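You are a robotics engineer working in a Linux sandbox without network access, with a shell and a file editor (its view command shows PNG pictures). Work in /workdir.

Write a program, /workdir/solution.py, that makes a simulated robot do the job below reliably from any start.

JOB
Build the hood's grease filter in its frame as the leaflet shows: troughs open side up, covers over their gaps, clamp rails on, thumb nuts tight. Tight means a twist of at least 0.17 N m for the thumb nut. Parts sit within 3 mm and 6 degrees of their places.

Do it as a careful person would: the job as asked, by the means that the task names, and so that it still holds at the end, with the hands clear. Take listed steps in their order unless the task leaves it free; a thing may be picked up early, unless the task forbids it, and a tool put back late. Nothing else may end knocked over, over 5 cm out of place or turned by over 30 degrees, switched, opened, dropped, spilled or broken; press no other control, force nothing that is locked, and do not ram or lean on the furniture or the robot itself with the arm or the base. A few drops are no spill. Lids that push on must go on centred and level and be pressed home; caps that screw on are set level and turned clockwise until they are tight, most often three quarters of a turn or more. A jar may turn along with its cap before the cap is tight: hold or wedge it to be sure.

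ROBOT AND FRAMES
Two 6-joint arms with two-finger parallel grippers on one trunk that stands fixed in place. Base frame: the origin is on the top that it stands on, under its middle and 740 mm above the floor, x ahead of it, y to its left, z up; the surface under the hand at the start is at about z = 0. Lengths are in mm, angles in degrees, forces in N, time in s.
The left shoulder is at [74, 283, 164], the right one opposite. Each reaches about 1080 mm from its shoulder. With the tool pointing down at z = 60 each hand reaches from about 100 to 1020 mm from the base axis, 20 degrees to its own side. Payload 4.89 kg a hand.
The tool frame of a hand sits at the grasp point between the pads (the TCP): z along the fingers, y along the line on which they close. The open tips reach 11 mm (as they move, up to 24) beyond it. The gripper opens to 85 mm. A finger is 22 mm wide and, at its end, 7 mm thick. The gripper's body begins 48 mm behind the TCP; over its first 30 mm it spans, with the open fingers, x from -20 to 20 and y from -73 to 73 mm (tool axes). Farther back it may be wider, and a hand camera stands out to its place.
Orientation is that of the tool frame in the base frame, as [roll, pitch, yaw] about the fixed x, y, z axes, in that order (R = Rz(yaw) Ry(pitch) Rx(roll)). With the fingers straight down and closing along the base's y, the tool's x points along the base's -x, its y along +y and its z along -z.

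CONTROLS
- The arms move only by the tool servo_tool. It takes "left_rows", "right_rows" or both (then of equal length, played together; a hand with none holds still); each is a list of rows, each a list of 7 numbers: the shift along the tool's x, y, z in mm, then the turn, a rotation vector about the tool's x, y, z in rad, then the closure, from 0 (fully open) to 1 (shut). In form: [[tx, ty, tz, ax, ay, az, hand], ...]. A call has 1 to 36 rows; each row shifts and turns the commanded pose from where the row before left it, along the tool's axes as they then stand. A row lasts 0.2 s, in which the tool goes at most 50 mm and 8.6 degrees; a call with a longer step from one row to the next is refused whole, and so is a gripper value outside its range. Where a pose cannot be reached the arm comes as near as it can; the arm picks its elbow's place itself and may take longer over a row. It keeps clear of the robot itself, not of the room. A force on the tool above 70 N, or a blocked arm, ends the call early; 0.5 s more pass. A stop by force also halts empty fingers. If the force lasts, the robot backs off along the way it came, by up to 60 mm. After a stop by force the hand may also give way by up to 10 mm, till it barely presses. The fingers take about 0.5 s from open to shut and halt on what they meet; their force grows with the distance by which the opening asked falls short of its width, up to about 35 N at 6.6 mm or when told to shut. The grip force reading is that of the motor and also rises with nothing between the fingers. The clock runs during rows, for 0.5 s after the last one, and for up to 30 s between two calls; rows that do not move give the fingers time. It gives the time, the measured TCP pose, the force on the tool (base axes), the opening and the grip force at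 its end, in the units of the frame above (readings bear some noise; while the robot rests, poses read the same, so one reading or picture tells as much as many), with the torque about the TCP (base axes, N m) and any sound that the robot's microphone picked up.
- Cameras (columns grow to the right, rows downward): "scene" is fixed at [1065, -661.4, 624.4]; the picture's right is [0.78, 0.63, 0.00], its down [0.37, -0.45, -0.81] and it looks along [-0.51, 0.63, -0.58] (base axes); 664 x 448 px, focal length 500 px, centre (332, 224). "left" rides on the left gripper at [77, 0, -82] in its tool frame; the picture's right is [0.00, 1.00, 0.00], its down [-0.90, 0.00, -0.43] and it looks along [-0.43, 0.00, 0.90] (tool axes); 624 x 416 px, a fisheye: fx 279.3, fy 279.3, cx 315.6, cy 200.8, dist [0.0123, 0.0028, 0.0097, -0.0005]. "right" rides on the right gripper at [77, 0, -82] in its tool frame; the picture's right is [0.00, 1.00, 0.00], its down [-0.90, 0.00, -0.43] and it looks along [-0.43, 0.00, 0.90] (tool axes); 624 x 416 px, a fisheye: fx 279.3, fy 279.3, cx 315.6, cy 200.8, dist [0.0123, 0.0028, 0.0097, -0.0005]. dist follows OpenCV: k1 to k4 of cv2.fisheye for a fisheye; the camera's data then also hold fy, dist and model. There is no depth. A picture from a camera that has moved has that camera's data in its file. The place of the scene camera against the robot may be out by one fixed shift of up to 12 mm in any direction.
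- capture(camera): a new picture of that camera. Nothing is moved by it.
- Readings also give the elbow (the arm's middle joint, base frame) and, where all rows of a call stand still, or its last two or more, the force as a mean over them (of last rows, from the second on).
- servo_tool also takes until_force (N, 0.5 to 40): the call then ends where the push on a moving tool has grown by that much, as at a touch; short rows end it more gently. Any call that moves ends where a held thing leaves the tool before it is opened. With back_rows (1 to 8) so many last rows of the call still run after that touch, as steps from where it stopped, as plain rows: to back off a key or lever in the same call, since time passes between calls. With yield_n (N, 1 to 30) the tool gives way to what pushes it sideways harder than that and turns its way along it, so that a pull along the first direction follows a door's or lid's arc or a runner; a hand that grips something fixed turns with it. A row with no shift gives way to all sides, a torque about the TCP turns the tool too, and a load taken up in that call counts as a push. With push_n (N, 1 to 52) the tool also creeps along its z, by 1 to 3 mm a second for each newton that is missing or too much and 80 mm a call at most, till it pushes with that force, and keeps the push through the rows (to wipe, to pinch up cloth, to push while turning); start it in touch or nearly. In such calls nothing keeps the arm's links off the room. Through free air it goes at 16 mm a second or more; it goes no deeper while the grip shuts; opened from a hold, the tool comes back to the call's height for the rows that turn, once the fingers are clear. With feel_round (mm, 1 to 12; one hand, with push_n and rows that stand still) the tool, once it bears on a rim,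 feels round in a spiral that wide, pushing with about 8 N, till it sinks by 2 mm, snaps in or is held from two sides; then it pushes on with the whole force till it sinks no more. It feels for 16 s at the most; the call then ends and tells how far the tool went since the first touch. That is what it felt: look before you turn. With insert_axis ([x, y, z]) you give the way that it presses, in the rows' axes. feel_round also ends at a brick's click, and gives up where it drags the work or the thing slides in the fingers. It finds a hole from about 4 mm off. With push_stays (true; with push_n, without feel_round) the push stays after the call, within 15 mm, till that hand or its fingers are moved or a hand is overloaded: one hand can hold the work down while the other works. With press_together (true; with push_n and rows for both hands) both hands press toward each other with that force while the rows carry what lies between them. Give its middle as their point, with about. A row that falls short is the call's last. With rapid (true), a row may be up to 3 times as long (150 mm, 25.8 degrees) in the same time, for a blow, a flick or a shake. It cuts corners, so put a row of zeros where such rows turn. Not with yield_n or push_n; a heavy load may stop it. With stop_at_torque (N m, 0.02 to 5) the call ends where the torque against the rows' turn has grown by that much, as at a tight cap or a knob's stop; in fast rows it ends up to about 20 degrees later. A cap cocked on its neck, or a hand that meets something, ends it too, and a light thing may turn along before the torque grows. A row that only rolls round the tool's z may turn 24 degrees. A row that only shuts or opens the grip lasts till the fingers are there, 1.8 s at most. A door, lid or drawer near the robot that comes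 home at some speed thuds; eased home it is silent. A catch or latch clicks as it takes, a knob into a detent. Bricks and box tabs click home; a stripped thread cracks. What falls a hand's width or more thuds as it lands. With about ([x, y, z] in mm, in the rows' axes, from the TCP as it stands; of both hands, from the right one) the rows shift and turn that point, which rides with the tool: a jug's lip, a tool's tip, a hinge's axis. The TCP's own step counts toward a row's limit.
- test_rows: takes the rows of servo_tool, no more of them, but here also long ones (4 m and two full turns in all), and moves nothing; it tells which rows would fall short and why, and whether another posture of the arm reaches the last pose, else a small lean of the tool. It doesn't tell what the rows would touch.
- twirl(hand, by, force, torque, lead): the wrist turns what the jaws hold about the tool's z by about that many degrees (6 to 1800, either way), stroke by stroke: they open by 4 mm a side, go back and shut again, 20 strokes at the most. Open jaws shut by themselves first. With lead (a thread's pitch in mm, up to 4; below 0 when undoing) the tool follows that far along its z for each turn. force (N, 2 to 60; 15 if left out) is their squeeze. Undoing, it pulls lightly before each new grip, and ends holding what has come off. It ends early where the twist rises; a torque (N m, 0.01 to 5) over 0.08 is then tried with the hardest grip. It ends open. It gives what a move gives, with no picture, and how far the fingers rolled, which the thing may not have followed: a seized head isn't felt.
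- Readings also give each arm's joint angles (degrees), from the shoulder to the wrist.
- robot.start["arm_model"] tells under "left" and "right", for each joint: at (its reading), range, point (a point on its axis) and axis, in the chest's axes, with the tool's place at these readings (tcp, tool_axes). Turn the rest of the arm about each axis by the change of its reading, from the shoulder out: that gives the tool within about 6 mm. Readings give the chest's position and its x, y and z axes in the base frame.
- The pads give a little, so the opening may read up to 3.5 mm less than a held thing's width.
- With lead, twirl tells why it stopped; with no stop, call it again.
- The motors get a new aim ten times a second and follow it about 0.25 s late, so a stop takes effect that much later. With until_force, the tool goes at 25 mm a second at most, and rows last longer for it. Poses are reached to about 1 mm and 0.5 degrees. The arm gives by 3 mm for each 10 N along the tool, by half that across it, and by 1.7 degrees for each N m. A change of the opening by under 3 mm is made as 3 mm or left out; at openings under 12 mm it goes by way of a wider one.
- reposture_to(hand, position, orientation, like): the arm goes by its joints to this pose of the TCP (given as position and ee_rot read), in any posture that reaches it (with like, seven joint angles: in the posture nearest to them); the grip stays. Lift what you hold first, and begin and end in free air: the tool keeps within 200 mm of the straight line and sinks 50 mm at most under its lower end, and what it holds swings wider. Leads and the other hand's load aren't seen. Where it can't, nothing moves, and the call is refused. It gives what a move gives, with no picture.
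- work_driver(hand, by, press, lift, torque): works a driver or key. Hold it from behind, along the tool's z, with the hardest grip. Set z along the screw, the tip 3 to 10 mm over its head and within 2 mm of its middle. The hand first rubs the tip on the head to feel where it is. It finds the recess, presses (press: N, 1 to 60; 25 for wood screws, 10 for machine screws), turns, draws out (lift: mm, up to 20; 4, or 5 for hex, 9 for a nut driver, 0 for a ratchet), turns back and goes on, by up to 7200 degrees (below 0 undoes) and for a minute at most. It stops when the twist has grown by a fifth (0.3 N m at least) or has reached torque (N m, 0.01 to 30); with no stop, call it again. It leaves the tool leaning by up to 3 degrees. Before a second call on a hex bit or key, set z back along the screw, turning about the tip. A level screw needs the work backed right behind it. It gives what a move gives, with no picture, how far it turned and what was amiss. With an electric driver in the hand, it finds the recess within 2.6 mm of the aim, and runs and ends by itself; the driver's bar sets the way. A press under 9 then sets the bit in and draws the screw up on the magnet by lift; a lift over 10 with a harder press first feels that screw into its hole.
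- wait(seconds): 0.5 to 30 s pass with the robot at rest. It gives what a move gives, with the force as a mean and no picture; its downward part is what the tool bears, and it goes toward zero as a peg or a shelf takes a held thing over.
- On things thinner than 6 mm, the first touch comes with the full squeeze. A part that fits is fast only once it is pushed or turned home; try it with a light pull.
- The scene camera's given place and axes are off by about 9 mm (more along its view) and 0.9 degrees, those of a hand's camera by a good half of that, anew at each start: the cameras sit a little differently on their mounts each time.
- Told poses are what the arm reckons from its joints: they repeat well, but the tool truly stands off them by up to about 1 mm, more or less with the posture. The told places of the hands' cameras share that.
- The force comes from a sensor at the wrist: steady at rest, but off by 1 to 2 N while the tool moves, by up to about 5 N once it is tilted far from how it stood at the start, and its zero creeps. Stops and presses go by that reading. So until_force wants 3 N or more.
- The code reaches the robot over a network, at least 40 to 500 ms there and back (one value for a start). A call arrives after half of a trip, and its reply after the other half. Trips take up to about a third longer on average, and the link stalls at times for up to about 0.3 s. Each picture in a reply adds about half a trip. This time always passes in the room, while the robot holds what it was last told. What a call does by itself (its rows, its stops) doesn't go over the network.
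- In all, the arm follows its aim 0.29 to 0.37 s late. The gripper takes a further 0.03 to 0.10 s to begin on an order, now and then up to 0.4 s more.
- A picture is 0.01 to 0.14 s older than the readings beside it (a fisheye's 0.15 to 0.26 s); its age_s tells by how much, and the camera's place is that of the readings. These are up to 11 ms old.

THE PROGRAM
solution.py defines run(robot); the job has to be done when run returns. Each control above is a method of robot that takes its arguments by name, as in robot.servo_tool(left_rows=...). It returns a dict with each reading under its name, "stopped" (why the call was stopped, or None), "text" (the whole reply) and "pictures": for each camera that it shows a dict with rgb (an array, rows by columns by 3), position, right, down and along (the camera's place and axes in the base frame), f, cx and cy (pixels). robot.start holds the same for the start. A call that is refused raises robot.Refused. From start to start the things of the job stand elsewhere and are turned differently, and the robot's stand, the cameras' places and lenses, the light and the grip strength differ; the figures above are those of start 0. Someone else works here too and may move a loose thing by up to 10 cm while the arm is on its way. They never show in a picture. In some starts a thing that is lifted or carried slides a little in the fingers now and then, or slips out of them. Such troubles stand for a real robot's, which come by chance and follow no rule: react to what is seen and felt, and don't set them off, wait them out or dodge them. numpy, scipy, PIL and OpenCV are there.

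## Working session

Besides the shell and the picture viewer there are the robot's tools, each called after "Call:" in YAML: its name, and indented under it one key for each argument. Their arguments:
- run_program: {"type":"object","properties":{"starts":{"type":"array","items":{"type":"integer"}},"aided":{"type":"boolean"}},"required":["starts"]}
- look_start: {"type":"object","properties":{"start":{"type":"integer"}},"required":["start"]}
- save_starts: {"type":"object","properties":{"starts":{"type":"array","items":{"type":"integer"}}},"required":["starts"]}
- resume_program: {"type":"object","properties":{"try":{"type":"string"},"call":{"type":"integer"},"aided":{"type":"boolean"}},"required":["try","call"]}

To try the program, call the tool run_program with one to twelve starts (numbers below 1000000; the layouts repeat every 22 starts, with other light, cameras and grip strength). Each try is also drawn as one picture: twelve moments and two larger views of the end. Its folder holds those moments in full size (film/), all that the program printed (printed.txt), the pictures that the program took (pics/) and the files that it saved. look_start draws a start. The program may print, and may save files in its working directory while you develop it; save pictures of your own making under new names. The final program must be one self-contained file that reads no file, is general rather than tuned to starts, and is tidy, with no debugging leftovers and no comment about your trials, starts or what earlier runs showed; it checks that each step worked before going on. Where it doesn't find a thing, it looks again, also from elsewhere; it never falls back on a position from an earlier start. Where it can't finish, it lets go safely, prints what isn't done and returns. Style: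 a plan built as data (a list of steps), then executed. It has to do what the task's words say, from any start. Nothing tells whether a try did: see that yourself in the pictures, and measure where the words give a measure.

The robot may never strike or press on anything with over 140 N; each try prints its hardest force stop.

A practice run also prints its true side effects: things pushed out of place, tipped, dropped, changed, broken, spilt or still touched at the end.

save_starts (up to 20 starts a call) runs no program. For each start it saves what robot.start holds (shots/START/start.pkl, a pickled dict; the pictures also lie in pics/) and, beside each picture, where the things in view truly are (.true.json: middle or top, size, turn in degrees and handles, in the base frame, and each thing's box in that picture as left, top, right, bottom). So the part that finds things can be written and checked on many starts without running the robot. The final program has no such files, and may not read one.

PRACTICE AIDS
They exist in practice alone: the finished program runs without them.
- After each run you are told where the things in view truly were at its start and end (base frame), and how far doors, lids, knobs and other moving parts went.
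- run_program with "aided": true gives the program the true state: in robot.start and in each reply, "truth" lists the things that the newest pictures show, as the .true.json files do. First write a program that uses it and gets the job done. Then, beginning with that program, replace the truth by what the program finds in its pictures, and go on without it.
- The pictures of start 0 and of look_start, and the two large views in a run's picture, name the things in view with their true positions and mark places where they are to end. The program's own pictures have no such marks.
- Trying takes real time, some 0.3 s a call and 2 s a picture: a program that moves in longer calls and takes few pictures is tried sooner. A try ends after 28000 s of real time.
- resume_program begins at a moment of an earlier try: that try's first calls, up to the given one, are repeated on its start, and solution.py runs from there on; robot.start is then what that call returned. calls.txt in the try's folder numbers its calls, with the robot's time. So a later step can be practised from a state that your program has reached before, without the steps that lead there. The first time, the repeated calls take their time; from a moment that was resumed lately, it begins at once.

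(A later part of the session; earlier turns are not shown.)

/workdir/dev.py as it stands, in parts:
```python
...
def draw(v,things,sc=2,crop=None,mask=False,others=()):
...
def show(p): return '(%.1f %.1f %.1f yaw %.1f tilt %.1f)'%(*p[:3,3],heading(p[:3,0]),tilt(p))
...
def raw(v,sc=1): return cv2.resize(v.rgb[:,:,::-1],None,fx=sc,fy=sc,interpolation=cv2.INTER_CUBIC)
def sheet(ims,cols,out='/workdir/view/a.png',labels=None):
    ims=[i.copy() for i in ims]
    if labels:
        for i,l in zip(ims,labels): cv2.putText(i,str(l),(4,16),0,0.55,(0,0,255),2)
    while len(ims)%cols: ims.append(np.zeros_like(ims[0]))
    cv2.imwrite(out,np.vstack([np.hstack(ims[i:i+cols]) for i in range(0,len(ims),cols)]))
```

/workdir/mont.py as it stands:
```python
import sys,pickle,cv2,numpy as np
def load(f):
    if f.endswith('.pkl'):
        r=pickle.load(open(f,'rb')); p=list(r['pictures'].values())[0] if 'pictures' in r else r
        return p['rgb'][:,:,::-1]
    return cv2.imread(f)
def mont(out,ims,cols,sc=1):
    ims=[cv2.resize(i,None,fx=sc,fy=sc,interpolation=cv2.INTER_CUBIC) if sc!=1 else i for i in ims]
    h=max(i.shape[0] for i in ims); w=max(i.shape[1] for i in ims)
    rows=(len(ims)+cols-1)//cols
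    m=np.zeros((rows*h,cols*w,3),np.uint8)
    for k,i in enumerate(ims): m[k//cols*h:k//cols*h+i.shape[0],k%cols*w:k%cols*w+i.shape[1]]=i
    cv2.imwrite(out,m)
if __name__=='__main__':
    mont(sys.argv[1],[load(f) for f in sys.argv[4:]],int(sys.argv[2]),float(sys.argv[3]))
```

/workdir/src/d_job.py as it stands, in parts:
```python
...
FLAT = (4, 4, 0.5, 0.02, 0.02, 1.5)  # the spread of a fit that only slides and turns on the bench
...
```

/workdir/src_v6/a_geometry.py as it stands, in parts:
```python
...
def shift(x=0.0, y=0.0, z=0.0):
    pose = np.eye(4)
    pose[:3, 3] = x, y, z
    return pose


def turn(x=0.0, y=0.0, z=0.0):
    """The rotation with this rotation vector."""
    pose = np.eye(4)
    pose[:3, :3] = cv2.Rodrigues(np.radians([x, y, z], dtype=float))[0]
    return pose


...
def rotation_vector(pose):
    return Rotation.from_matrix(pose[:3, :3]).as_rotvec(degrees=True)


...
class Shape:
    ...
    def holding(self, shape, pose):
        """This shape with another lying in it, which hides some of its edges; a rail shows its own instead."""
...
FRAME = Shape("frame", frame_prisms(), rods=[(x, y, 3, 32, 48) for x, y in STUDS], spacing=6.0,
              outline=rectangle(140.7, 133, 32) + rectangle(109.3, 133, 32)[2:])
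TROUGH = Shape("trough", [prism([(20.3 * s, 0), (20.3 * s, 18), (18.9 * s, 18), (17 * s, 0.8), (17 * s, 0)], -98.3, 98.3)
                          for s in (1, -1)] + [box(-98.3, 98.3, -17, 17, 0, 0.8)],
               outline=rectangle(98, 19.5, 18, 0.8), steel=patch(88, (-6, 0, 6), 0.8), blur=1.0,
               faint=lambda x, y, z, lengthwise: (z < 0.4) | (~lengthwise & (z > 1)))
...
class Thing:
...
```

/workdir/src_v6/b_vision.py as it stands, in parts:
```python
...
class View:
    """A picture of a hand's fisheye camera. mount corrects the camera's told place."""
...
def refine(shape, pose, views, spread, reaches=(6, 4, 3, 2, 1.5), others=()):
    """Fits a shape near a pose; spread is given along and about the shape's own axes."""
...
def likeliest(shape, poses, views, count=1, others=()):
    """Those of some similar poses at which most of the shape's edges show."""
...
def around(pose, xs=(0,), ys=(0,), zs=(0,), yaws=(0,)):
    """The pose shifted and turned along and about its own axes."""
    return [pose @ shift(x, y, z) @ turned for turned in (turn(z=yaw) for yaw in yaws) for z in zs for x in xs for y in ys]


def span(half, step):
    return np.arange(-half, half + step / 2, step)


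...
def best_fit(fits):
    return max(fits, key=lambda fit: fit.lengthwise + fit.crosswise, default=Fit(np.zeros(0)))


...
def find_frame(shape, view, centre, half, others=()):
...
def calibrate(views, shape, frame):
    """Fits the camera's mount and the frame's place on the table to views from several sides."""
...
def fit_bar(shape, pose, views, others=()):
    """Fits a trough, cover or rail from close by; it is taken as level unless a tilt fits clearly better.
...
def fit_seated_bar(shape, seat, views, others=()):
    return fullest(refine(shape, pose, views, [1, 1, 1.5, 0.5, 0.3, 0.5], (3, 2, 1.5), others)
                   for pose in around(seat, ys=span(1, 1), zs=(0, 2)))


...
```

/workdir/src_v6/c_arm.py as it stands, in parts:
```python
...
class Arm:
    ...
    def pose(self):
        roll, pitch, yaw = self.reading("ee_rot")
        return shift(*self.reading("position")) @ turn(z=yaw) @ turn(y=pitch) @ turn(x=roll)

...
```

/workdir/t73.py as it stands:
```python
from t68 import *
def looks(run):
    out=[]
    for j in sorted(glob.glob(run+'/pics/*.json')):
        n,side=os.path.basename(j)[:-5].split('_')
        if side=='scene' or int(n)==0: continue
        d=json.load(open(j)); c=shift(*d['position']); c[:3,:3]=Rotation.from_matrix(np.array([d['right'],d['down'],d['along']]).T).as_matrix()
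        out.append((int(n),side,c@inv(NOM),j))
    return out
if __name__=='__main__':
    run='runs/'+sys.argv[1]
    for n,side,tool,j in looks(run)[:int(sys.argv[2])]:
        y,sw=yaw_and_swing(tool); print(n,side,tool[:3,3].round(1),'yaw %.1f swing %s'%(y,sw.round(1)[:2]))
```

```bash
cd /workdir; python3 t73.py 028_start4404 100; cat t68.py; grep -n "def draw\|def raw\|def sheet\|def pic\|def show" *.py | head
```

```text
3 left [510.4 299.5 299.7] yaw 0.3 swing [-0.5 -0.3]
6 left [469.7  40.2 344.8] yaw -0.2 swing [-0.6  0.2]
9 left [495.2  -4.1 219.4] yaw -89.7 swing [0.7 0.2]
11 left [454.4  12.7 300.1] yaw -179.9 swing [ 0.4 -0.5]
14 left [350.1 151.  518.6] yaw -170.0 swing [-2.   9.7]
18 right [ 509.9 -299.5  299.3] yaw 0.1 swing [0.1 0.6]
21 right [488.3  28.3 220.4] yaw 90.0 swing [0.1 0.7]
23 right [447.3   9.9 299.7] yaw -179.9 swing [ 0.3 -0.6]
26 right [470.4  40.5 345.5] yaw -0.2 swing [-0.7  0.1]
28 right [ 510.  -299.3  299. ] yaw -0.1 swing [ 0.1 -0.6]
31 right [ 438.5 -304.3  109.3] yaw 90.2 swing [ 0.7 -0.1]
33 right [ 439.1 -304.1   52.8] yaw 90.2 swing [0.1 0.7]
37 right [469.5  41.1 344.2] yaw -0.1 swing [-0.5 -0.4]
40 right [ 511.1 -299.1  300. ] yaw -0.1 swing [-0.5 -0.4]
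42 right [ 373.5 -284.   109.7] yaw -89.5 swing [0.1 0.6]
45 right [ 373.2 -284.2   52.8] yaw -90.0 swing [ 0.5 -0.5]
56 right [582.9 -56.8  90.4] yaw 94.7 swing [0.1 0.6]
58 right [577.7   3.7  61.3] yaw 94.8 swing [-0.9  1.2]
70 right [579.2 -18.5  98.7] yaw -85.4 swing [24.9  2.2]
74 right [469.9  41.2 344.3] yaw 0.0 swing [ 0.3 -0.7]
76 right [ 448.4 -257.2  109.4] yaw -90.6 swing [-0.6 -0.1]
79 right [ 449.5 -255.7   52.7] yaw -90.1 swing [0.5 0.4]
89 right [523.  -59.8  99.1] yaw 94.5 swing [-0.7 -0.3]
91 right [518.4  -0.6  69.6] yaw 95.0 swing [-0.5  1.2]
98 right [513.8  43.4  98. ] yaw 95.2 swing [-24.6  -2.4]
102 right [471.   41.6 345.3] yaw -0.1 swing [-0.5  0.4]
104 right [ 506.  -284.6  109.1] yaw -89.9 swing [-0.5 -0.3]
106 right [ 504.8 -284.3   52.7] yaw -89.9 swing [ 0.4 -0.5]
116 right [452.8  74.7  90.5] yaw -85.3 swing [0.5 0.3]
118 right [455.9  13.7  61.5] yaw -85.2 swing [0.6 0.8]
126 right [460.3 -27.9  99. ] yaw -85.2 swing [25.   1.9]
129 right [469.7  40.4 344.7] yaw -0.1 swing [-0.   0.7]
132 right [ 572.2 -283.9  110.3] yaw -89.7 swing [-0.2 -0.7]
134 right [ 570.6 -283.9   52.2] yaw -90.2 swing [-0.4 -0.4]
143 right [390.5  68.5  93.2] yaw -85.0 swing [0.2 0.8]
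145 right [397.2   8.6  61.7] yaw -85.6 swing [0.8 0.4]
156 right [400.2 -32.6  99. ] yaw -85.4 swing [24.8  1.8]
159 left [470.6  39.4 345.2] yaw -0.0 swing [-0.3  0.5]
161 left [509.8 299.9 300.5] yaw -0.0 swing [-0.2  0.6]
164 left [375.3 293.2 109.8] yaw 89.5 swing [ 0.3 -0.7]
166 left [374.4 291.3  53.6] yaw 89.1 swing [-0.6  0.3]
172 left [553.3 -71.6  92.2] yaw 94.8 swing [ 0.6 -0.2]
175 left [551.  -10.8  63.5] yaw 94.8 swing [2.3 0.1]
185 left [551.1 -11.2 116.2] yaw 94.3 swing [ 0.1 -0.6]
187 left [470.9  40.6 344.6] yaw -0.1 swing [-0.6  0.2]
189 left [439.5 292.7 111.2] yaw 89.1 swing [0.4 0.5]
191 left [439.8 292.5  53.5] yaw 89.1 swing [0.3 0.5]
200 left [483.6  92.1  90.8] yaw -86.4 swing [0.6 0.2]
203 left [485.1  30.4  62.8] yaw -85.2 swing [0.8 0.2]
212 left [485.6  30.5 115.6] yaw -86.3 swing [ 0.6 -0.1]
215 left [471.4  39.9 344.5] yaw 0.1 swing [-0.3  0.6]
217 left [505.5 292.  111.7] yaw 88.9 swing [-0.2 -0.6]
219 left [506.2 293.3  54.1] yaw 89.4 swing [-0.3 -0.5]
225 left [421.1  86.6  92.9] yaw -85.9 swing [-0.6  0.1]
227 left [424.6  26.6  63.4] yaw -85.4 swing [0.6 0.2]
236 left [425.2  25.3 116.3] yaw -85.8 swing [-0.5 -0.5]
239 left [471.4  38.7 344.8] yaw -0.1 swing [0.2 0.7]
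241 left [663.2 375.8 128.7] yaw 82.7 swing [ 0.3 -0.7]
243 left [660.6 379.5  71.3] yaw 82.7 swing [-0.6  0.1]
248 left [473.4  86.3 126.5] yaw 4.1 swing [-0.5 -0.3]
250 left [472.1 127.7  95.1] yaw 4.6 swing [-0.2  1.3]
259 left [471.1 126.2 150.7] yaw 4.0 swing [0.2 0.6]
262 right [469.8 126.8  94.6] yaw 4.1 swing [-0.6 -0.2]
271 right [482.3 -74.  124.9] yaw 3.8 swing [0.3 0.6]
273 right [ 490.1 -113.5   96.5] yaw 5.1 swing [-0.5  0.4]
279 right [ 489.  -112.7  151.7] yaw 5.1 swing [-0.6 -0. ]
283 left [469.9  40.2 344.7] yaw 0.2 swing [-0.4 -0.5]
285 left [572. 306. 127.] yaw 88.9 swing [-0.6 -0.1]
287 left [572.7 308.5  71. ] yaw 88.9 swing [0.6 0.4]
295 left [472.7  85.7 126.3] yaw 5.3 swing [ 0.4 -0.5]
298 left [472.1 127.4  96.2] yaw 4.7 swing [0.9 0.6]
305 left [471.  125.7 150.4] yaw 4.3 swing [0.6 0.2]
308 right [ 349.8 -149.5  520.3] yaw 170.0 swing [1.6 9.8]
311 right [600.1   0.8 279.6] yaw 0.1 swing [ 0.3 -9.8]
313 right [ 674.5 -128.4  105.2] yaw -25.2 swing [-0.5 -0.4]
315 right [ 674.3 -127.3  105. ] yaw 55.4 swing [ 0.5 -0.4]
317 right [ 674.1 -127.6   46. ] yaw 60.1 swing [ 0.5 -0.3]
325 right [ 367.2 -111.2  107.7] yaw 164.0 swing [-0.4 -0.5]
328 right [ 402.3 -121.4   96.7] yaw 164.9 swing [ 0.1 -0.9]
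336 right [ 402.4 -122.    97.8] yaw 164.8 swing [-0.6 -0.7]
388 right [ 401.5 -121.9  104.6] yaw 175.0 swing [-0.2  0.6]
390 right [ 402.9 -120.7  105. ] yaw 95.1 swing [0.6 0.1]
392 right [ 642.4 -270.1  105.5] yaw 55.1 swing [-0.5 -0.4]
395 right [ 642.3 -270.   104.5] yaw 135.1 swing [ 0.6 -0. ]
398 right [ 639.5 -264.3   53.4] yaw 140.3 swing [ 0.5 -0.4]
406 right [557.7 -93.5 108.8] yaw 158.2 swing [-0.1  0.7]
408 right [ 590.7 -105.4   98. ] yaw 158.2 swing [-0.3 -0.7]
460 right [ 591.3 -105.9  104.7] yaw 175.2 swing [0.4 0.6]
462 right [ 591.2 -105.6  104.3] yaw 95.1 swing [-0.7  0.1]
465 right [599.   -0.  279.8] yaw 0.0 swing [  0.2 -10.3]
467 right [ 559.8 -299.4  300.9] yaw 0.1 swing [  0.1 -15. ]
469 right [ 611.3 -456.   105.5] yaw -24.8 swing [-0.4 -0.5]
471 right [ 611.6 -454.7  106.2] yaw 54.9 swing [-0.6  0.2]
473 right [ 612.1 -454.4   45.1] yaw 50.3 swing [-0.6  0.1]
482 right [346.8 115.5 110.4] yaw -173.1 swing [-0.6 -0. ]
484 right [382.3 119.5  96.8] yaw -173.1 swing [ 0.6 -1.4]
548 right [381.8 119.8 104.6] yaw 175.0 swing [-0.4 -0.5]
550 right [381.7 120.  104.3] yaw 95.1 swing [-0.1 -0.6]
554 right [600.6   1.5 280.2] yaw -0.0 swing [ -0.  -10.2]
556 right [ 559.9 -299.5  300.3] yaw -0.1 swing [ -0.1 -15. ]
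from t7 import *
import json
sift=cv2.SIFT_create(contrastThreshold=0.02)
def pic(j):
    d=json.load(open(j)); d['rgb']=cv2.imread(j.replace('.json','.png'))[:,:,::-1]; return d
def leaflet0(run):
    for j in sorted(glob.glob(run+'/pics/*_left.json'))[1:9]:
        d=pic(j)
        if d['position'][2]>560:
            L=find_leaflet(mkview(d))
            if L is not None: return L
def moves(run):
    c=json.load(open(run+'/pics/000_scene.json')); fs=sorted(glob.glob(run+'/film/*'))
    rd=lambda f:cv2.resize(cv2.imread(f,0),None,fx=2,fy=2,interpolation=cv2.INTER_CUBIC)
    a=rd(fs[0]); k=a.shape[1]/(2*c['cx']); Rm=np.array([c['right'],c['down'],c['along']]).T; eye=np.array(c['position'],float)
    ray=lambda p:np.c_[(p/k-[c['cx'],c['cy']])/c['f'],np.ones(len(p))]@Rm.T
    L=leaflet0(run); Pn=L@turn(x=60); ka,da=sift.detectAndCompute(a,None); out=[]
    for f in fs[1:]:
        kb,db=sift.detectAndCompute(rd(f),None)
        m=[x for x,y in cv2.BFMatcher().knnMatch(da,db,k=2) if x.distance<0.7*y.distance]
        pa,pb=np.array([ka[x.queryIdx].pt for x in m]),np.array([kb[x.trainIdx].pt for x in m])
        ra=ray(pa); A_=eye+ra*((Pn[:3,3]-eye)@Pn[:3,2]/(ra@Pn[:3,2]))[:,None]; loc=apply(inv(Pn),A_)
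        ok=(abs(loc[:,0])<195)&(loc[:,1]>20)&(loc[:,1]<290)
        A_,rb=A_[ok],ray(pb[ok]); B=eye+rb*((A_[:,2]-eye[2])/rb[:,2])[:,None]
        if ok.sum()<12: out.append('?'); continue
        M,inl=cv2.estimateAffinePartial2D(A_[:,:2].astype(np.float32),B[:,:2].astype(np.float32),ransacReprojThreshold=4)
        mid=apply(L,[0,85,0])[:2]; d=M[:,:2]@mid+M[:,2]-mid
        out.append('%s:%.0f/%.0f'%(f.split('_')[-1][:-5],norm(d),np.degrees(np.arctan2(M[1,0],M[0,0]))))
    print(run[-4:],show(L),' '.join(out),d.round())
if __name__=='__main__':
    for run in sorted(glob.glob('runs/'+sys.argv[1]+'_*')): moves(run)
dev.py:12:def draw(v,things,sc=2,crop=None,mask=False,others=()):
dev.py:21:def show(p): return '(%.1f %.1f %.1f yaw %.1f tilt %.1f)'%(*p[:3,3],heading(p[:3,0]),tilt(p))
dev.py:40:def raw(v,sc=1): return cv2.resize(v.rgb[:,:,::-1],None,fx=sc,fy=sc,interpolation=cv2.INTER_CUBIC)
dev.py:41:def sheet(ims,cols,out='/workdir/view/a.png',labels=None):
ex6.py:23:    def show(tag):
t68.py:4:def pic(j):
```

View /workdir/runs/028_start4404/film.png

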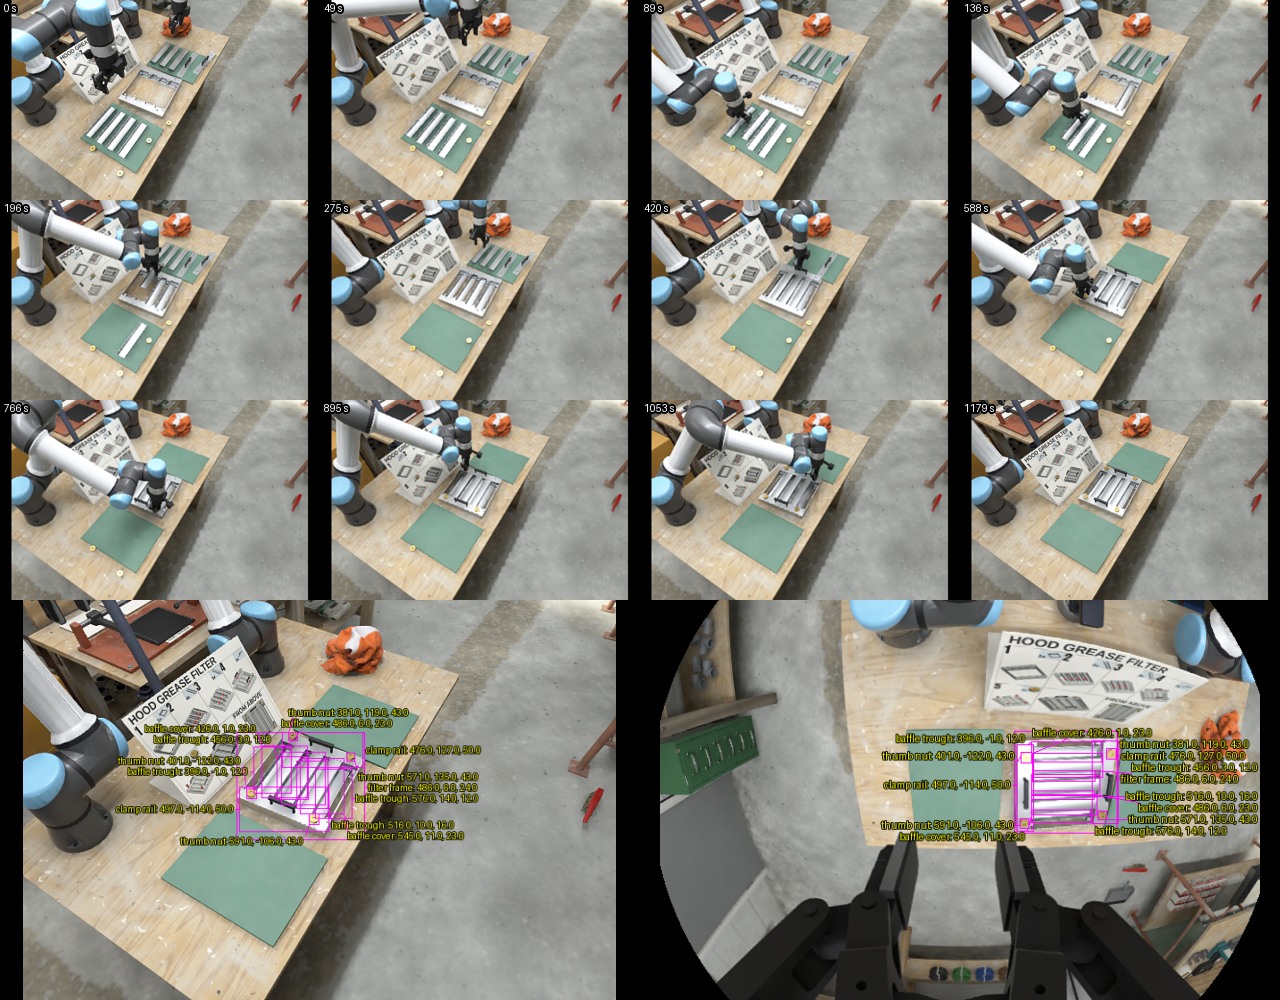

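```bash
cd /workdir; cat dev.py; sed -n 70,105p runs/028_start4404/calls.txt | cut -c1-260; cat > t76.py <<'E'
from t74 import *
def setup2(run, left, right):
    Ls=looks(run); D={l[0]:l for l in Ls}; M={}
    for side,ns in (('left',left),('right',right)):
        vs=[View(pic(D[n][3]),np.eye(4),D[n][2],85) for n in ns]
        p=find_frame(FRAME,vs[0],(480,40),200); m=calibrate(vs,FRAME,p); M[side],F=m
    def V(n,w=52):
        l=D[n]; v=View(pic(l[3]),M[l[1]],l[2],w); v.rgb=pic(l[3])['rgb']; v.tool=l[2]; return v
    return V,F,M
if __name__=='__main__':
    V,F,M=setup2('runs/028_start4404',(6,9,11),(18,21,23)); print(show(F))
    sheet([raw(V(n)) for n in (76,79,89,91,98,102)],2)
E
python3 t76.py
```

```text
import sys,glob,json,pickle,time,os
src=''.join(open(f).read() for f in sorted(glob.glob('/workdir/src/[a-z]_*.py')))
exec(compile(src,'sol','exec'))
np.set_printoptions(suppress=True,linewidth=200,precision=2)
from mont import mont
NOM=np.eye(4);NOM[:3,:3]=np.array([[0,1,0],[-.9027,0,-.4304],[-.4304,0,.9027]]).T;NOM[:3,3]=77,0,-81.8
def mkview(pic,mount=np.eye(4),width=85):
    v=View(pic,mount,np.eye(4),width); return View(pic,mount,v.told@inv(NOM),width)
def pk(f,mount=np.eye(4),width=None):
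    r=pickle.load(open(f,'rb')); h,p=list(r['pictures'].items())[0]
    v=mkview(p,mount,width or r.get(h+'_width',85)); v.truth=r.get('truth',[]); v.hand=h; return v
def draw(v,things,sc=2,crop=None,mask=False,others=()):
    im=v.image.clip(0,255).astype(np.uint8)[:,:,::-1].copy()
    if mask: im[v.clear==0,0]=140
    im=cv2.resize(im,None,fx=sc,fy=sc,interpolation=cv2.INTER_CUBIC)
    for k,t in enumerate(things):
        P,_=v.visible(t.shape,inv(v.pose)@t.pose,[o for o in list(things)+list(others) if o is not t])
        if len(P):
          for u in (v.project(apply(t.pose,P))+.5)*sc-.5: cv2.circle(im,(int(round(u[0])),int(round(u[1]))),0 if sc>3 else 1,[(0,0,255),(255,0,0),(255,0,255),(0,160,0)][k%4],-1)
    return im if crop is None else im[max(0,crop[1]*sc):crop[3]*sc,max(0,crop[0]*sc):crop[2]*sc]
def show(p): return '(%.1f %.1f %.1f yaw %.1f tilt %.1f)'%(*p[:3,3],heading(p[:3,0]),tilt(p))
def truth(s):
    T={}
    for f in glob.glob(f'/workdir/shots/{s%22}/pics/*.true.json'):
        t=json.load(open(f)); t=t if isinstance(t,list) else t.get('things',t)
        for x in t:
            if 'centre' in x: T[(x['name'],tuple(x['centre']))]=x
    return list(T.values())
RUNS={int(d.split('start')[1]):d for d in sorted(glob.glob('/workdir/runs/00[78]_*'))}
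SH={s.name:s for s in (FRAME,TROUGH,COVER,RAIL,NUT)}
def lv(run,n,blank=True):
    d=pickle.load(open(glob.glob(f'/workdir/runs/{run}')[0]+'/v%03d.pkl'%n,'rb')); p=dict(d['pic']); p['rgb']=cv2.imdecode(d['png'],1)
    v=View(p,np.eye(4) if d['mount'] is None else d['mount'],d['tool'],d['width']); v.d=d; v.rgb=p['rgb']; v.truth=d['truth'] or []
    sh=FRAME
    for nme,q in d['built']: sh=sh.holding(SH[nme],q)
    v.frame=None if d['frame'] is None else Thing(sh,d['frame'])
    v.held=d['load'] and Thing(SH[d['load'][0]],d['tool']@d['load'][1])
    v.loose=[Thing(SH[a],b) for a,b in d['loose']]
    return v
def raw(v,sc=1): return cv2.resize(v.rgb[:,:,::-1],None,fx=sc,fy=sc,interpolation=cv2.INTER_CUBIC)
def sheet(ims,cols,out='/workdir/view/a.png',labels=None):
    ims=[i.copy() for i in ims]
    if labels:
        for i,l in zip(ims,labels): cv2.putText(i,str(l),(4,16),0,0.55,(0,0,255),2)
    while len(ims)%cols: ims.append(np.zeros_like(ims[0]))
    cv2.imwrite(out,np.vstack([np.hstack(ims[i:i+cols]) for i in range(0,len(ims),cols)]))
70 155.4 s servo_tool
71 155.8 s capture
72 159.3 s servo_tool
73 160.7 s servo_tool
74 162.4 s servo_tool
75 164.0 s servo_tool
76 166.1 s servo_tool
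77 166.5 s capture
78 168.9 s servo_tool
79 173.3 s servo_tool
80 173.7 s capture
81 177.8 s servo_tool
82 178.1 s capture
83 181.1 s servo_tool
84 181.6 s capture
85 183.2 s servo_tool
86 184.7 s servo_tool
87 186.1 s servo_tool
88 188.4 s servo_tool
89 190.5 s servo_tool
90 192.1 s servo_tool
91 195.6 s servo_tool
92 195.9 s capture
93 198.7 s servo_tool
94 199.1 s capture
95 200.8 s servo_tool
96 204.2 s servo_tool
97 205.6 s servo_tool
98 207.2 s servo_tool
99 209.1 s servo_tool
100 211.1 s servo_tool
101 211.5 s capture
102 213.8 s servo_tool
103 218.1 s servo_tool
104 218.5 s capture
105 222.5 s servo_tool
(487.0 6.9 0.0 yaw 94.7 tilt 0.0)
```

View /workdir/view/a.png

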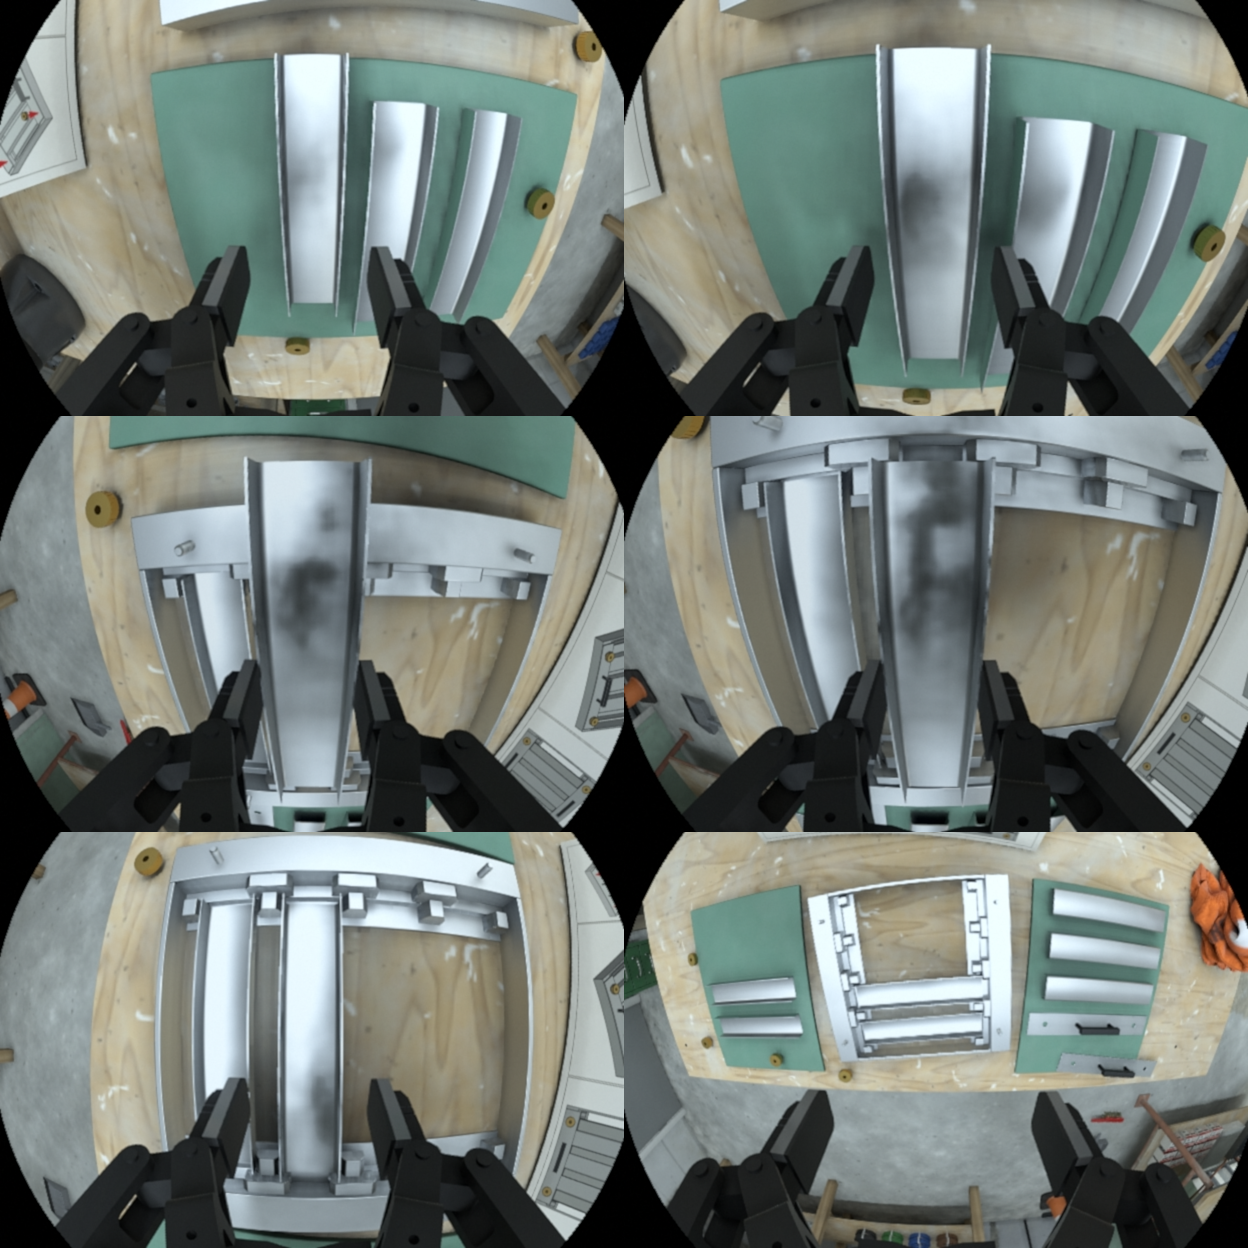

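```bash
cd /workdir; cat > t77.py <<'E'
from t76 import *
V,F,M=setup2('runs/028_start4404',(6,9,11),(18,21,23)); print(show(F))
ims=[]
shape=FRAME
for n,sy,prev in ((70,-90,()),(98,-30,(-90,)),(126,30,(-90,-30)),(156,90,(-90,-30,30))):
    v=V(n); sh=FRAME
    for y in prev: sh=sh.holding(TROUGH,shift(0,y,3))
    seat=shift(0,sy,3)
    near = likeliest(sh, around(F, span(8, 2), span(8, 2), yaws=span(2, 1)), [v], 2, [Thing(TROUGH,F@seat)])
    ff = best_fit(refine(sh, pose, [v], FLAT, (4, 3, 2, 1.5), [Thing(TROUGH,F@seat)]) for pose in near)
    fr=Thing(sh,ff.pose)
    f=fit_bar(TROUGH,fr.pose@seat,[v],[fr]); d=fit_seated_bar(TROUGH,fr.pose@seat,[v],[fr])
    rel=lambda p:(lambda q:'%s rot %s'%(q[:3,3].round(1),rotation_vector(q).round(1)))(inv(fr.pose@seat)@p)
    print(n,'frame',fs(ff),show(ff.pose),'\n  fit',fs(f),rel(f.pose),'\n  down',fs(d),rel(d.pose),d.change)
    for e in (1,-1):
        h=fr.pose@seat@shift(2*e,0,3.5)@turn(y=-2.1*e)
        g=refine(TROUGH,h,[v],[1, 1, 1.5, 0.5, 0.3, 0.5], (3, 2, 1.5),[fr]); print('  ledge',e,fs(g),rel(g.pose),g.change)
    ims.append(draw(v,[Thing(TROUGH,d.pose),fr],3,crop=(200,20,440,410)))
sheet(ims,4)
E
python3 t77.py
```

```text
(487.0 6.9 0.0 yaw 94.7 tilt 0.0)
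70 frame [0.83 0.77 0.78] (486.8 7.2 0.4 yaw 94.8 tilt 0.0) 
  fit [0.94 0.97 0.95] [ 0.1 -0.3  1.7] rot [-0.  -0.   0.2] 
  down [0.97 0.88 0.96] [ 0.1 -0.3  1.3] rot [-0.1 -0.   0.1] [ 0.07 -1.31  1.26 -0.08 -0.03  0.14 -0.4 ]
  ledge 1 [0.90 0.00 0.90] [ 2.  -0.4  2.3] rot [-0.1 -2.   0.1] [-0.   -0.34 -1.18 -0.08  0.07  0.09 -0.97]
  ledge -1 [0.86 0.00 0.86] [-2.  -0.4  2.4] rot [-0.1  2.   0.1] [ 0.   -0.34 -1.06 -0.07 -0.09  0.14 -0.85]
98 frame [0.81 0.72 0.74] (486.8 7.2 0.0 yaw 94.8 tilt 0.0) 
  fit [0.89 0.76 0.89] [ 5.7 -0.3  3.3] rot [-0.  -0.   0.1] 
  down [0.91 0.50 0.87] [ 0.2 -0.4  2.3] rot [-0.2 -0.1  0.1] [ 0.19  0.63  0.29 -0.17 -0.08  0.09  0.39]
  ledge 1 [0.95 0.59 0.93] [ 2.  -0.3  4. ] rot [-0.2 -2.1  0.1] [-0.02 -0.31  0.53 -0.2   0.02  0.14 -0.21]
  ledge -1 [0.71 0.45 0.69] [-1.6 -0.3  3.1] rot [-0.  2. -0.] [ 0.38 -0.34 -0.37 -0.04 -0.11 -0.01  0.04]
126 frame [0.78 0.79 0.78] (487.0 7.4 0.2 yaw 94.8 tilt 0.0) 
  fit [0.95 0.97 0.95] [0.1 0.2 1.7] rot [-0.   0.  -0.1] 
  down [0.95 0.94 0.95] [0.1 0.2 1.3] rot [-0.1 -0.  -0.1] [ 0.09 -0.74  1.26 -0.11 -0.03 -0.08 -0.44]
  ledge 1 [0.90 0.00 0.90] [2.  0.2 2.4] rot [-0.1 -2.1 -0.1] [-0.    0.22 -1.1  -0.11  0.05 -0.09 -0.92]
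  ledge -1 [0.87 0.00 0.87] [-2.   0.2  2.5] rot [-0.  2. -0.] [ 0.    0.21 -0.99 -0.05 -0.08 -0.02 -0.82]
156 frame [0.89 0.76 0.79] (487.2 7.0 0.2 yaw 94.8 tilt 0.0) 
  fit [0.92 1.00 0.93] [0.  0.4 2. ] rot [-0.  -0.  -0.1] 
  down [0.95 0.85 0.94] [0.  0.4 1.3] rot [-0.1 -0.  -0.1] [ 0.03 -0.61  1.35 -0.15 -0.01 -0.13 -0.44]
  ledge 1 [0.86 0.00 0.86] [2.  0.3 2.3] rot [-0.1 -2.  -0.1] [-0.    0.34 -1.17 -0.13  0.07 -0.14 -0.97]
  ledge -1 [0.86 0.00 0.86] [-2.   0.4  2.5] rot [-0.1  2.  -0.1] [ 0.    0.4  -1.01 -0.09 -0.08 -0.11 -0.84]
```

View /workdir/view/a.png

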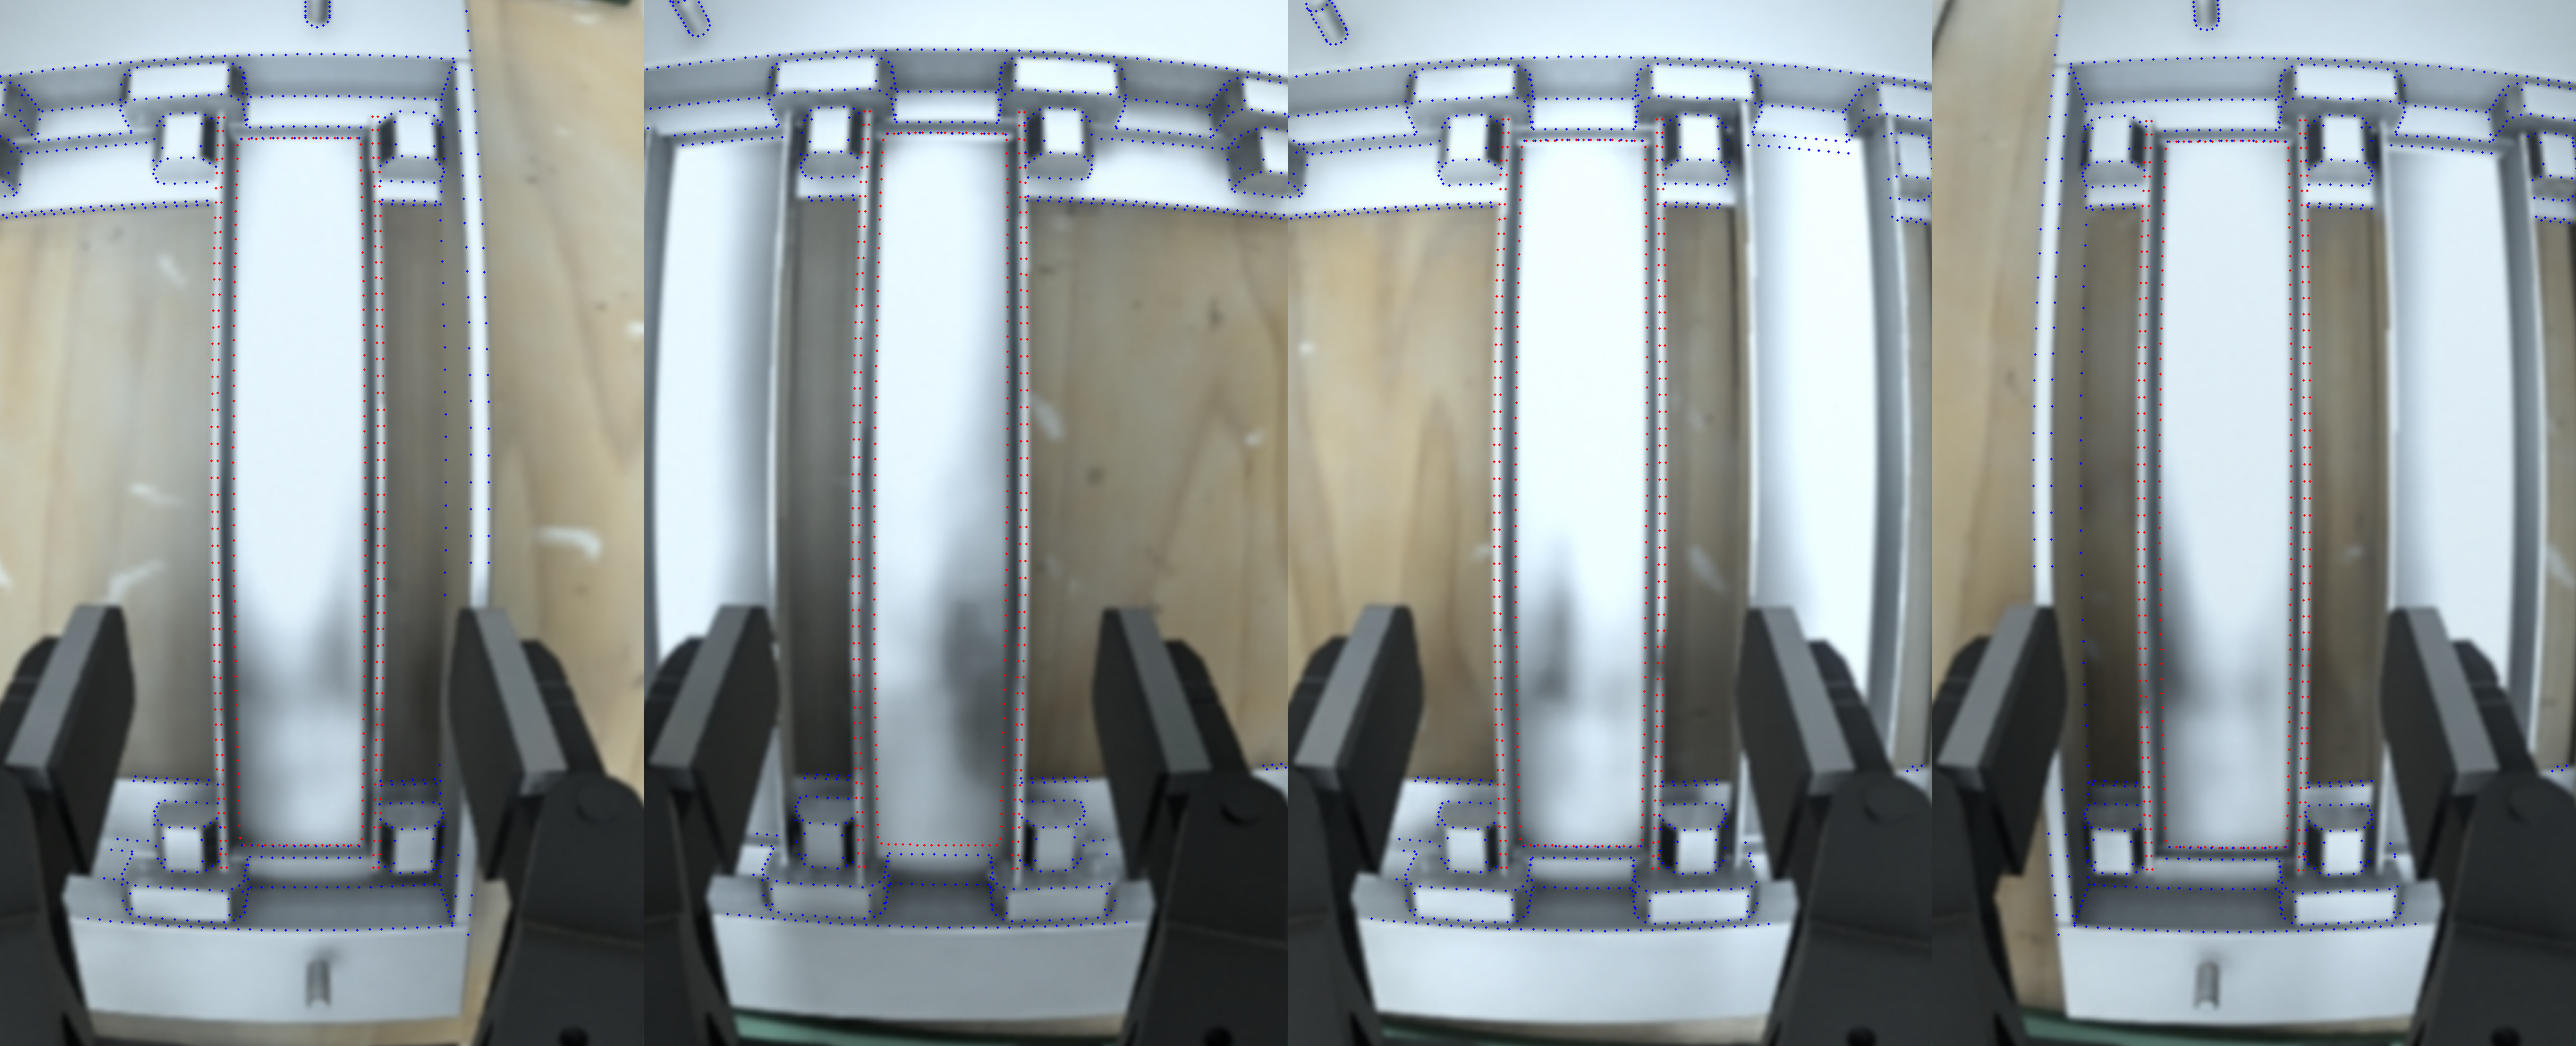

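```bash
cd /workdir; ls runs | cut -c1-3 | uniq -c | tr '\n' ' '; ls runs/017_*/ | head -30; ls runs/017_*/pics | head; cat > t78.py <<'E'
from t74 import *
from multiprocessing import Pool
def setup3(run):
    Ls=looks(run); M={}; F=None; S={}
    for side in ('left','right'):
        ls=[l for l in Ls if l[1]==side]
        for i in range(1,len(ls)-1):
            if abs(ls[i][2][2,3]-220)<4 and abs(ls[i+1][2][2,3]-300)<4:
                vs=[View(pic(l[3]),np.eye(4),l[2],85) for l in ls[i-1:i+2]]
                p=find_frame(FRAME,vs[0],(480,40),200)
                m=None if p is None else calibrate(vs,FRAME,p)
                if m is not None:
                    M[side],F=m; S[side]=([l[0] for l in ls[i-1:i+2]],F); break
    return F,M,S
def one(run):
    cv2.setNumThreads(1)
    try: return run,setup3(run)
    except Exception as e: return run,None
if __name__=='__main__':
    runs=sorted(glob.glob('runs/01[1-9]_*')+glob.glob('runs/02[0178]_*'))
    runs=[r for r in runs if len(glob.glob(r+'/pics/*.json'))>20]
    R_=dict(Pool(2).map(one,runs)); pickle.dump(R_,open('setups3.pkl','wb'))
    for r,x in R_.items(): print(r, x and len(x[1]), x and x[0] is not None and show(x[0]))
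E
time python3 t78.py
```

```text
      1 002       1 003       1 005       1 006       4 007       8 008       4 009       4 010       4 011       4 012       6 013       1 014      12 015       1 016      12 017       2 018       2 019       1 020      12 021       1 022       1 023       1 024       1 025       1 026      12 027      12 028 runs/017_start1101/:
calls.txt
film
film.png
log.txt
model.pkl
pics
printed.txt
solution.py
state_114.pkl
state_137.pkl
state_16.pkl
state_182.pkl
state_305.pkl
state_321.pkl
state_40.pkl
state_7.pkl
state_80.pkl
state_9.pkl
v001.pkl
v002.pkl
v003.pkl
v004.pkl
v005.pkl
v006.pkl
v007.pkl
v008.pkl
v009.pkl
v010.pkl
v011.pkl
runs/017_start1101/pics:
000_left.json
000_left.png
000_right.json
000_right.png
000_scene.json
000_scene.png
004_left.json
004_left.png
006_left.json
runs/011_start88 2 (507.2 16.1 0.0 yaw 95.2 tilt 0.0)
runs/011_start91 2 (449.4 -2.5 0.0 yaw 174.9 tilt 0.0)
runs/011_start94 2 (438.2 17.0 0.0 yaw -0.3 tilt 0.0)
runs/011_start97 2 (486.3 10.7 0.0 yaw 90.1 tilt 0.0)
runs/013_start115 2 (487.0 105.9 0.0 yaw 91.1 tilt 0.0)
runs/013_start118 2 (465.7 96.8 0.0 yaw 88.9 tilt 0.0)
runs/013_start121 2 (494.8 109.2 0.0 yaw 90.0 tilt 0.0)
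runs/013_start122 2 (501.8 56.5 0.0 yaw 87.6 tilt 0.0)
runs/013_start125 2 (472.0 47.1 0.0 yaw 89.5 tilt 0.0)
runs/013_start131 2 (454.7 -33.0 0.0 yaw 86.2 tilt 0.0)
runs/015_start1100 2 (507.3 17.3 0.0 yaw 95.2 tilt 0.0)
runs/015_start1103 2 (450.0 -4.5 0.0 yaw 174.8 tilt 0.0)
runs/015_start1105 2 (485.4 105.2 0.0 yaw 91.1 tilt 0.0)
runs/015_start1106 2 (437.2 17.3 0.0 yaw -0.4 tilt 0.0)
runs/015_start1109 2 (484.8 10.9 0.0 yaw 90.1 tilt 0.0)
runs/015_start1110 2 (466.1 15.7 0.0 yaw 93.0 tilt 0.0)
runs/015_start1111 2 (493.9 109.7 0.0 yaw 89.9 tilt 0.0)
runs/015_start1112 2 (502.0 55.8 0.0 yaw 87.5 tilt 0.0)
runs/015_start1114 2 (475.5 15.8 0.0 yaw 82.2 tilt 0.0)
runs/015_start1116 2 (465.1 13.3 0.0 yaw 2.7 tilt 0.0)
runs/015_start1118 2 (455.4 18.4 0.0 yaw 94.0 tilt 0.0)
runs/015_start1119 2 (448.7 8.1 0.0 yaw 85.3 tilt 0.0)
runs/017_start1101 2 (500.7 7.6 0.0 yaw 90.5 tilt 0.0)
runs/017_start1102 2 (470.3 9.6 0.0 yaw 88.7 tilt 0.0)
runs/017_start1104 2 (487.6 5.5 0.0 yaw 94.6 tilt 0.0)
runs/017_start1107 2 (523.3 11.7 0.0 yaw 93.0 tilt 0.0)
runs/017_start1108 2 (465.4 96.7 0.0 yaw 89.0 tilt 0.0)
runs/017_start1113 2 (480.6 2.3 0.0 yaw 88.0 tilt 0.0)
runs/017_start1115 2 (471.2 46.6 0.0 yaw 89.5 tilt 0.0)
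runs/017_start1117 2 (468.9 -1.9 0.0 yaw 85.6 tilt 0.0)
runs/017_start1120 2 (484.6 10.7 0.0 yaw 93.7 tilt 0.0)
runs/017_start1121 2 (453.4 -32.2 0.0 yaw 86.5 tilt 0.0)
runs/017_start1125 2 (450.3 -2.9 0.0 yaw 175.1 tilt 0.0)
runs/017_start1141 2 (447.9 7.3 0.0 yaw 85.1 tilt 0.0)
runs/021_start2201 2 (501.1 8.1 0.0 yaw 90.5 tilt 0.0)
runs/021_start2202 2 (469.6 9.8 0.0 yaw 88.9 tilt 0.0)
runs/021_start2204 2 (486.8 6.8 0.0 yaw 94.8 tilt 0.0)
runs/021_start2207 2 (521.2 12.6 0.0 yaw 93.1 tilt 0.0)
runs/021_start2209 2 (484.1 10.8 0.0 yaw 90.1 tilt 0.0)
runs/021_start2211 2 (495.6 109.8 0.0 yaw 90.0 tilt 0.0)
runs/021_start2213 2 (480.3 3.0 0.0 yaw 88.1 tilt 0.0)
runs/021_start2214 2 (477.8 16.4 0.0 yaw 82.4 tilt 0.0)
runs/021_start2216 2 (464.8 13.5 0.0 yaw 2.6 tilt 0.0)
runs/021_start2217 2 (469.7 -2.5 0.0 yaw 85.5 tilt 0.0)
runs/021_start2220 2 (483.4 11.1 0.0 yaw 93.8 tilt 0.0)
runs/021_start2221 2 (455.1 -31.6 0.0 yaw 86.3 tilt 0.0)
runs/027_start3300 2 (506.9 15.7 0.0 yaw 95.1 tilt 0.0)
runs/027_start3303 2 (451.2 -4.6 0.0 yaw 174.8 tilt 0.0)
runs/027_start3305 2 (487.7 106.4 0.0 yaw 91.1 tilt 0.0)
runs/027_start3306 2 (438.7 18.4 0.0 yaw -0.0 tilt 0.0)
runs/027_start3307 2 (521.2 13.1 0.0 yaw 93.3 tilt 0.0)
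runs/027_start3308 2 (466.1 96.3 0.0 yaw 89.0 tilt 0.0)
runs/027_start3310 2 (466.0 15.9 0.0 yaw 93.0 tilt 0.0)
runs/027_start3312 2 (502.6 56.7 0.0 yaw 87.5 tilt 0.0)
runs/027_start3315 2 (471.2 45.9 0.0 yaw 89.5 tilt 0.0)
runs/027_start3316 2 (465.0 14.0 0.0 yaw 2.7 tilt 0.0)
runs/027_start3318 2 (454.7 18.2 0.0 yaw 94.1 tilt 0.0)
runs/027_start3319 2 (450.0 7.0 0.0 yaw 85.0 tilt 0.0)
runs/028_start4401 2 (501.9 7.9 0.0 yaw 90.5 tilt 0.0)
runs/028_start4402 2 (470.0 10.0 0.0 yaw 88.7 tilt 0.0)
runs/028_start4404 2 (487.0 6.9 0.0 yaw 94.7 tilt 0.0)
runs/028_start4405 2 (485.9 104.9 0.0 yaw 91.0 tilt 0.0)
runs/028_start4408 2 (465.9 96.3 0.0 yaw 89.1 tilt 0.0)
runs/028_start4409 2 (484.2 11.5 0.0 yaw 90.1 tilt 0.0)
runs/028_start4411 2 (495.6 109.6 0.0 yaw 90.0 tilt 0.0)
runs/028_start4413 2 (480.3 3.5 0.0 yaw 88.1 tilt 0.0)
runs/028_start4414 2 (476.0 15.6 0.0 yaw 82.1 tilt 0.0)
runs/028_start4417 2 (469.1 -2.9 0.0 yaw 85.7 tilt 0.0)
runs/028_start4420 2 (483.5 9.4 0.0 yaw 93.7 tilt 0.0)
runs/028_start4421 2 (453.6 -31.4 0.0 yaw 86.6 tilt 0.0)
real	2m44.849s
user	5m8.095s
sys	0m3.806s
```

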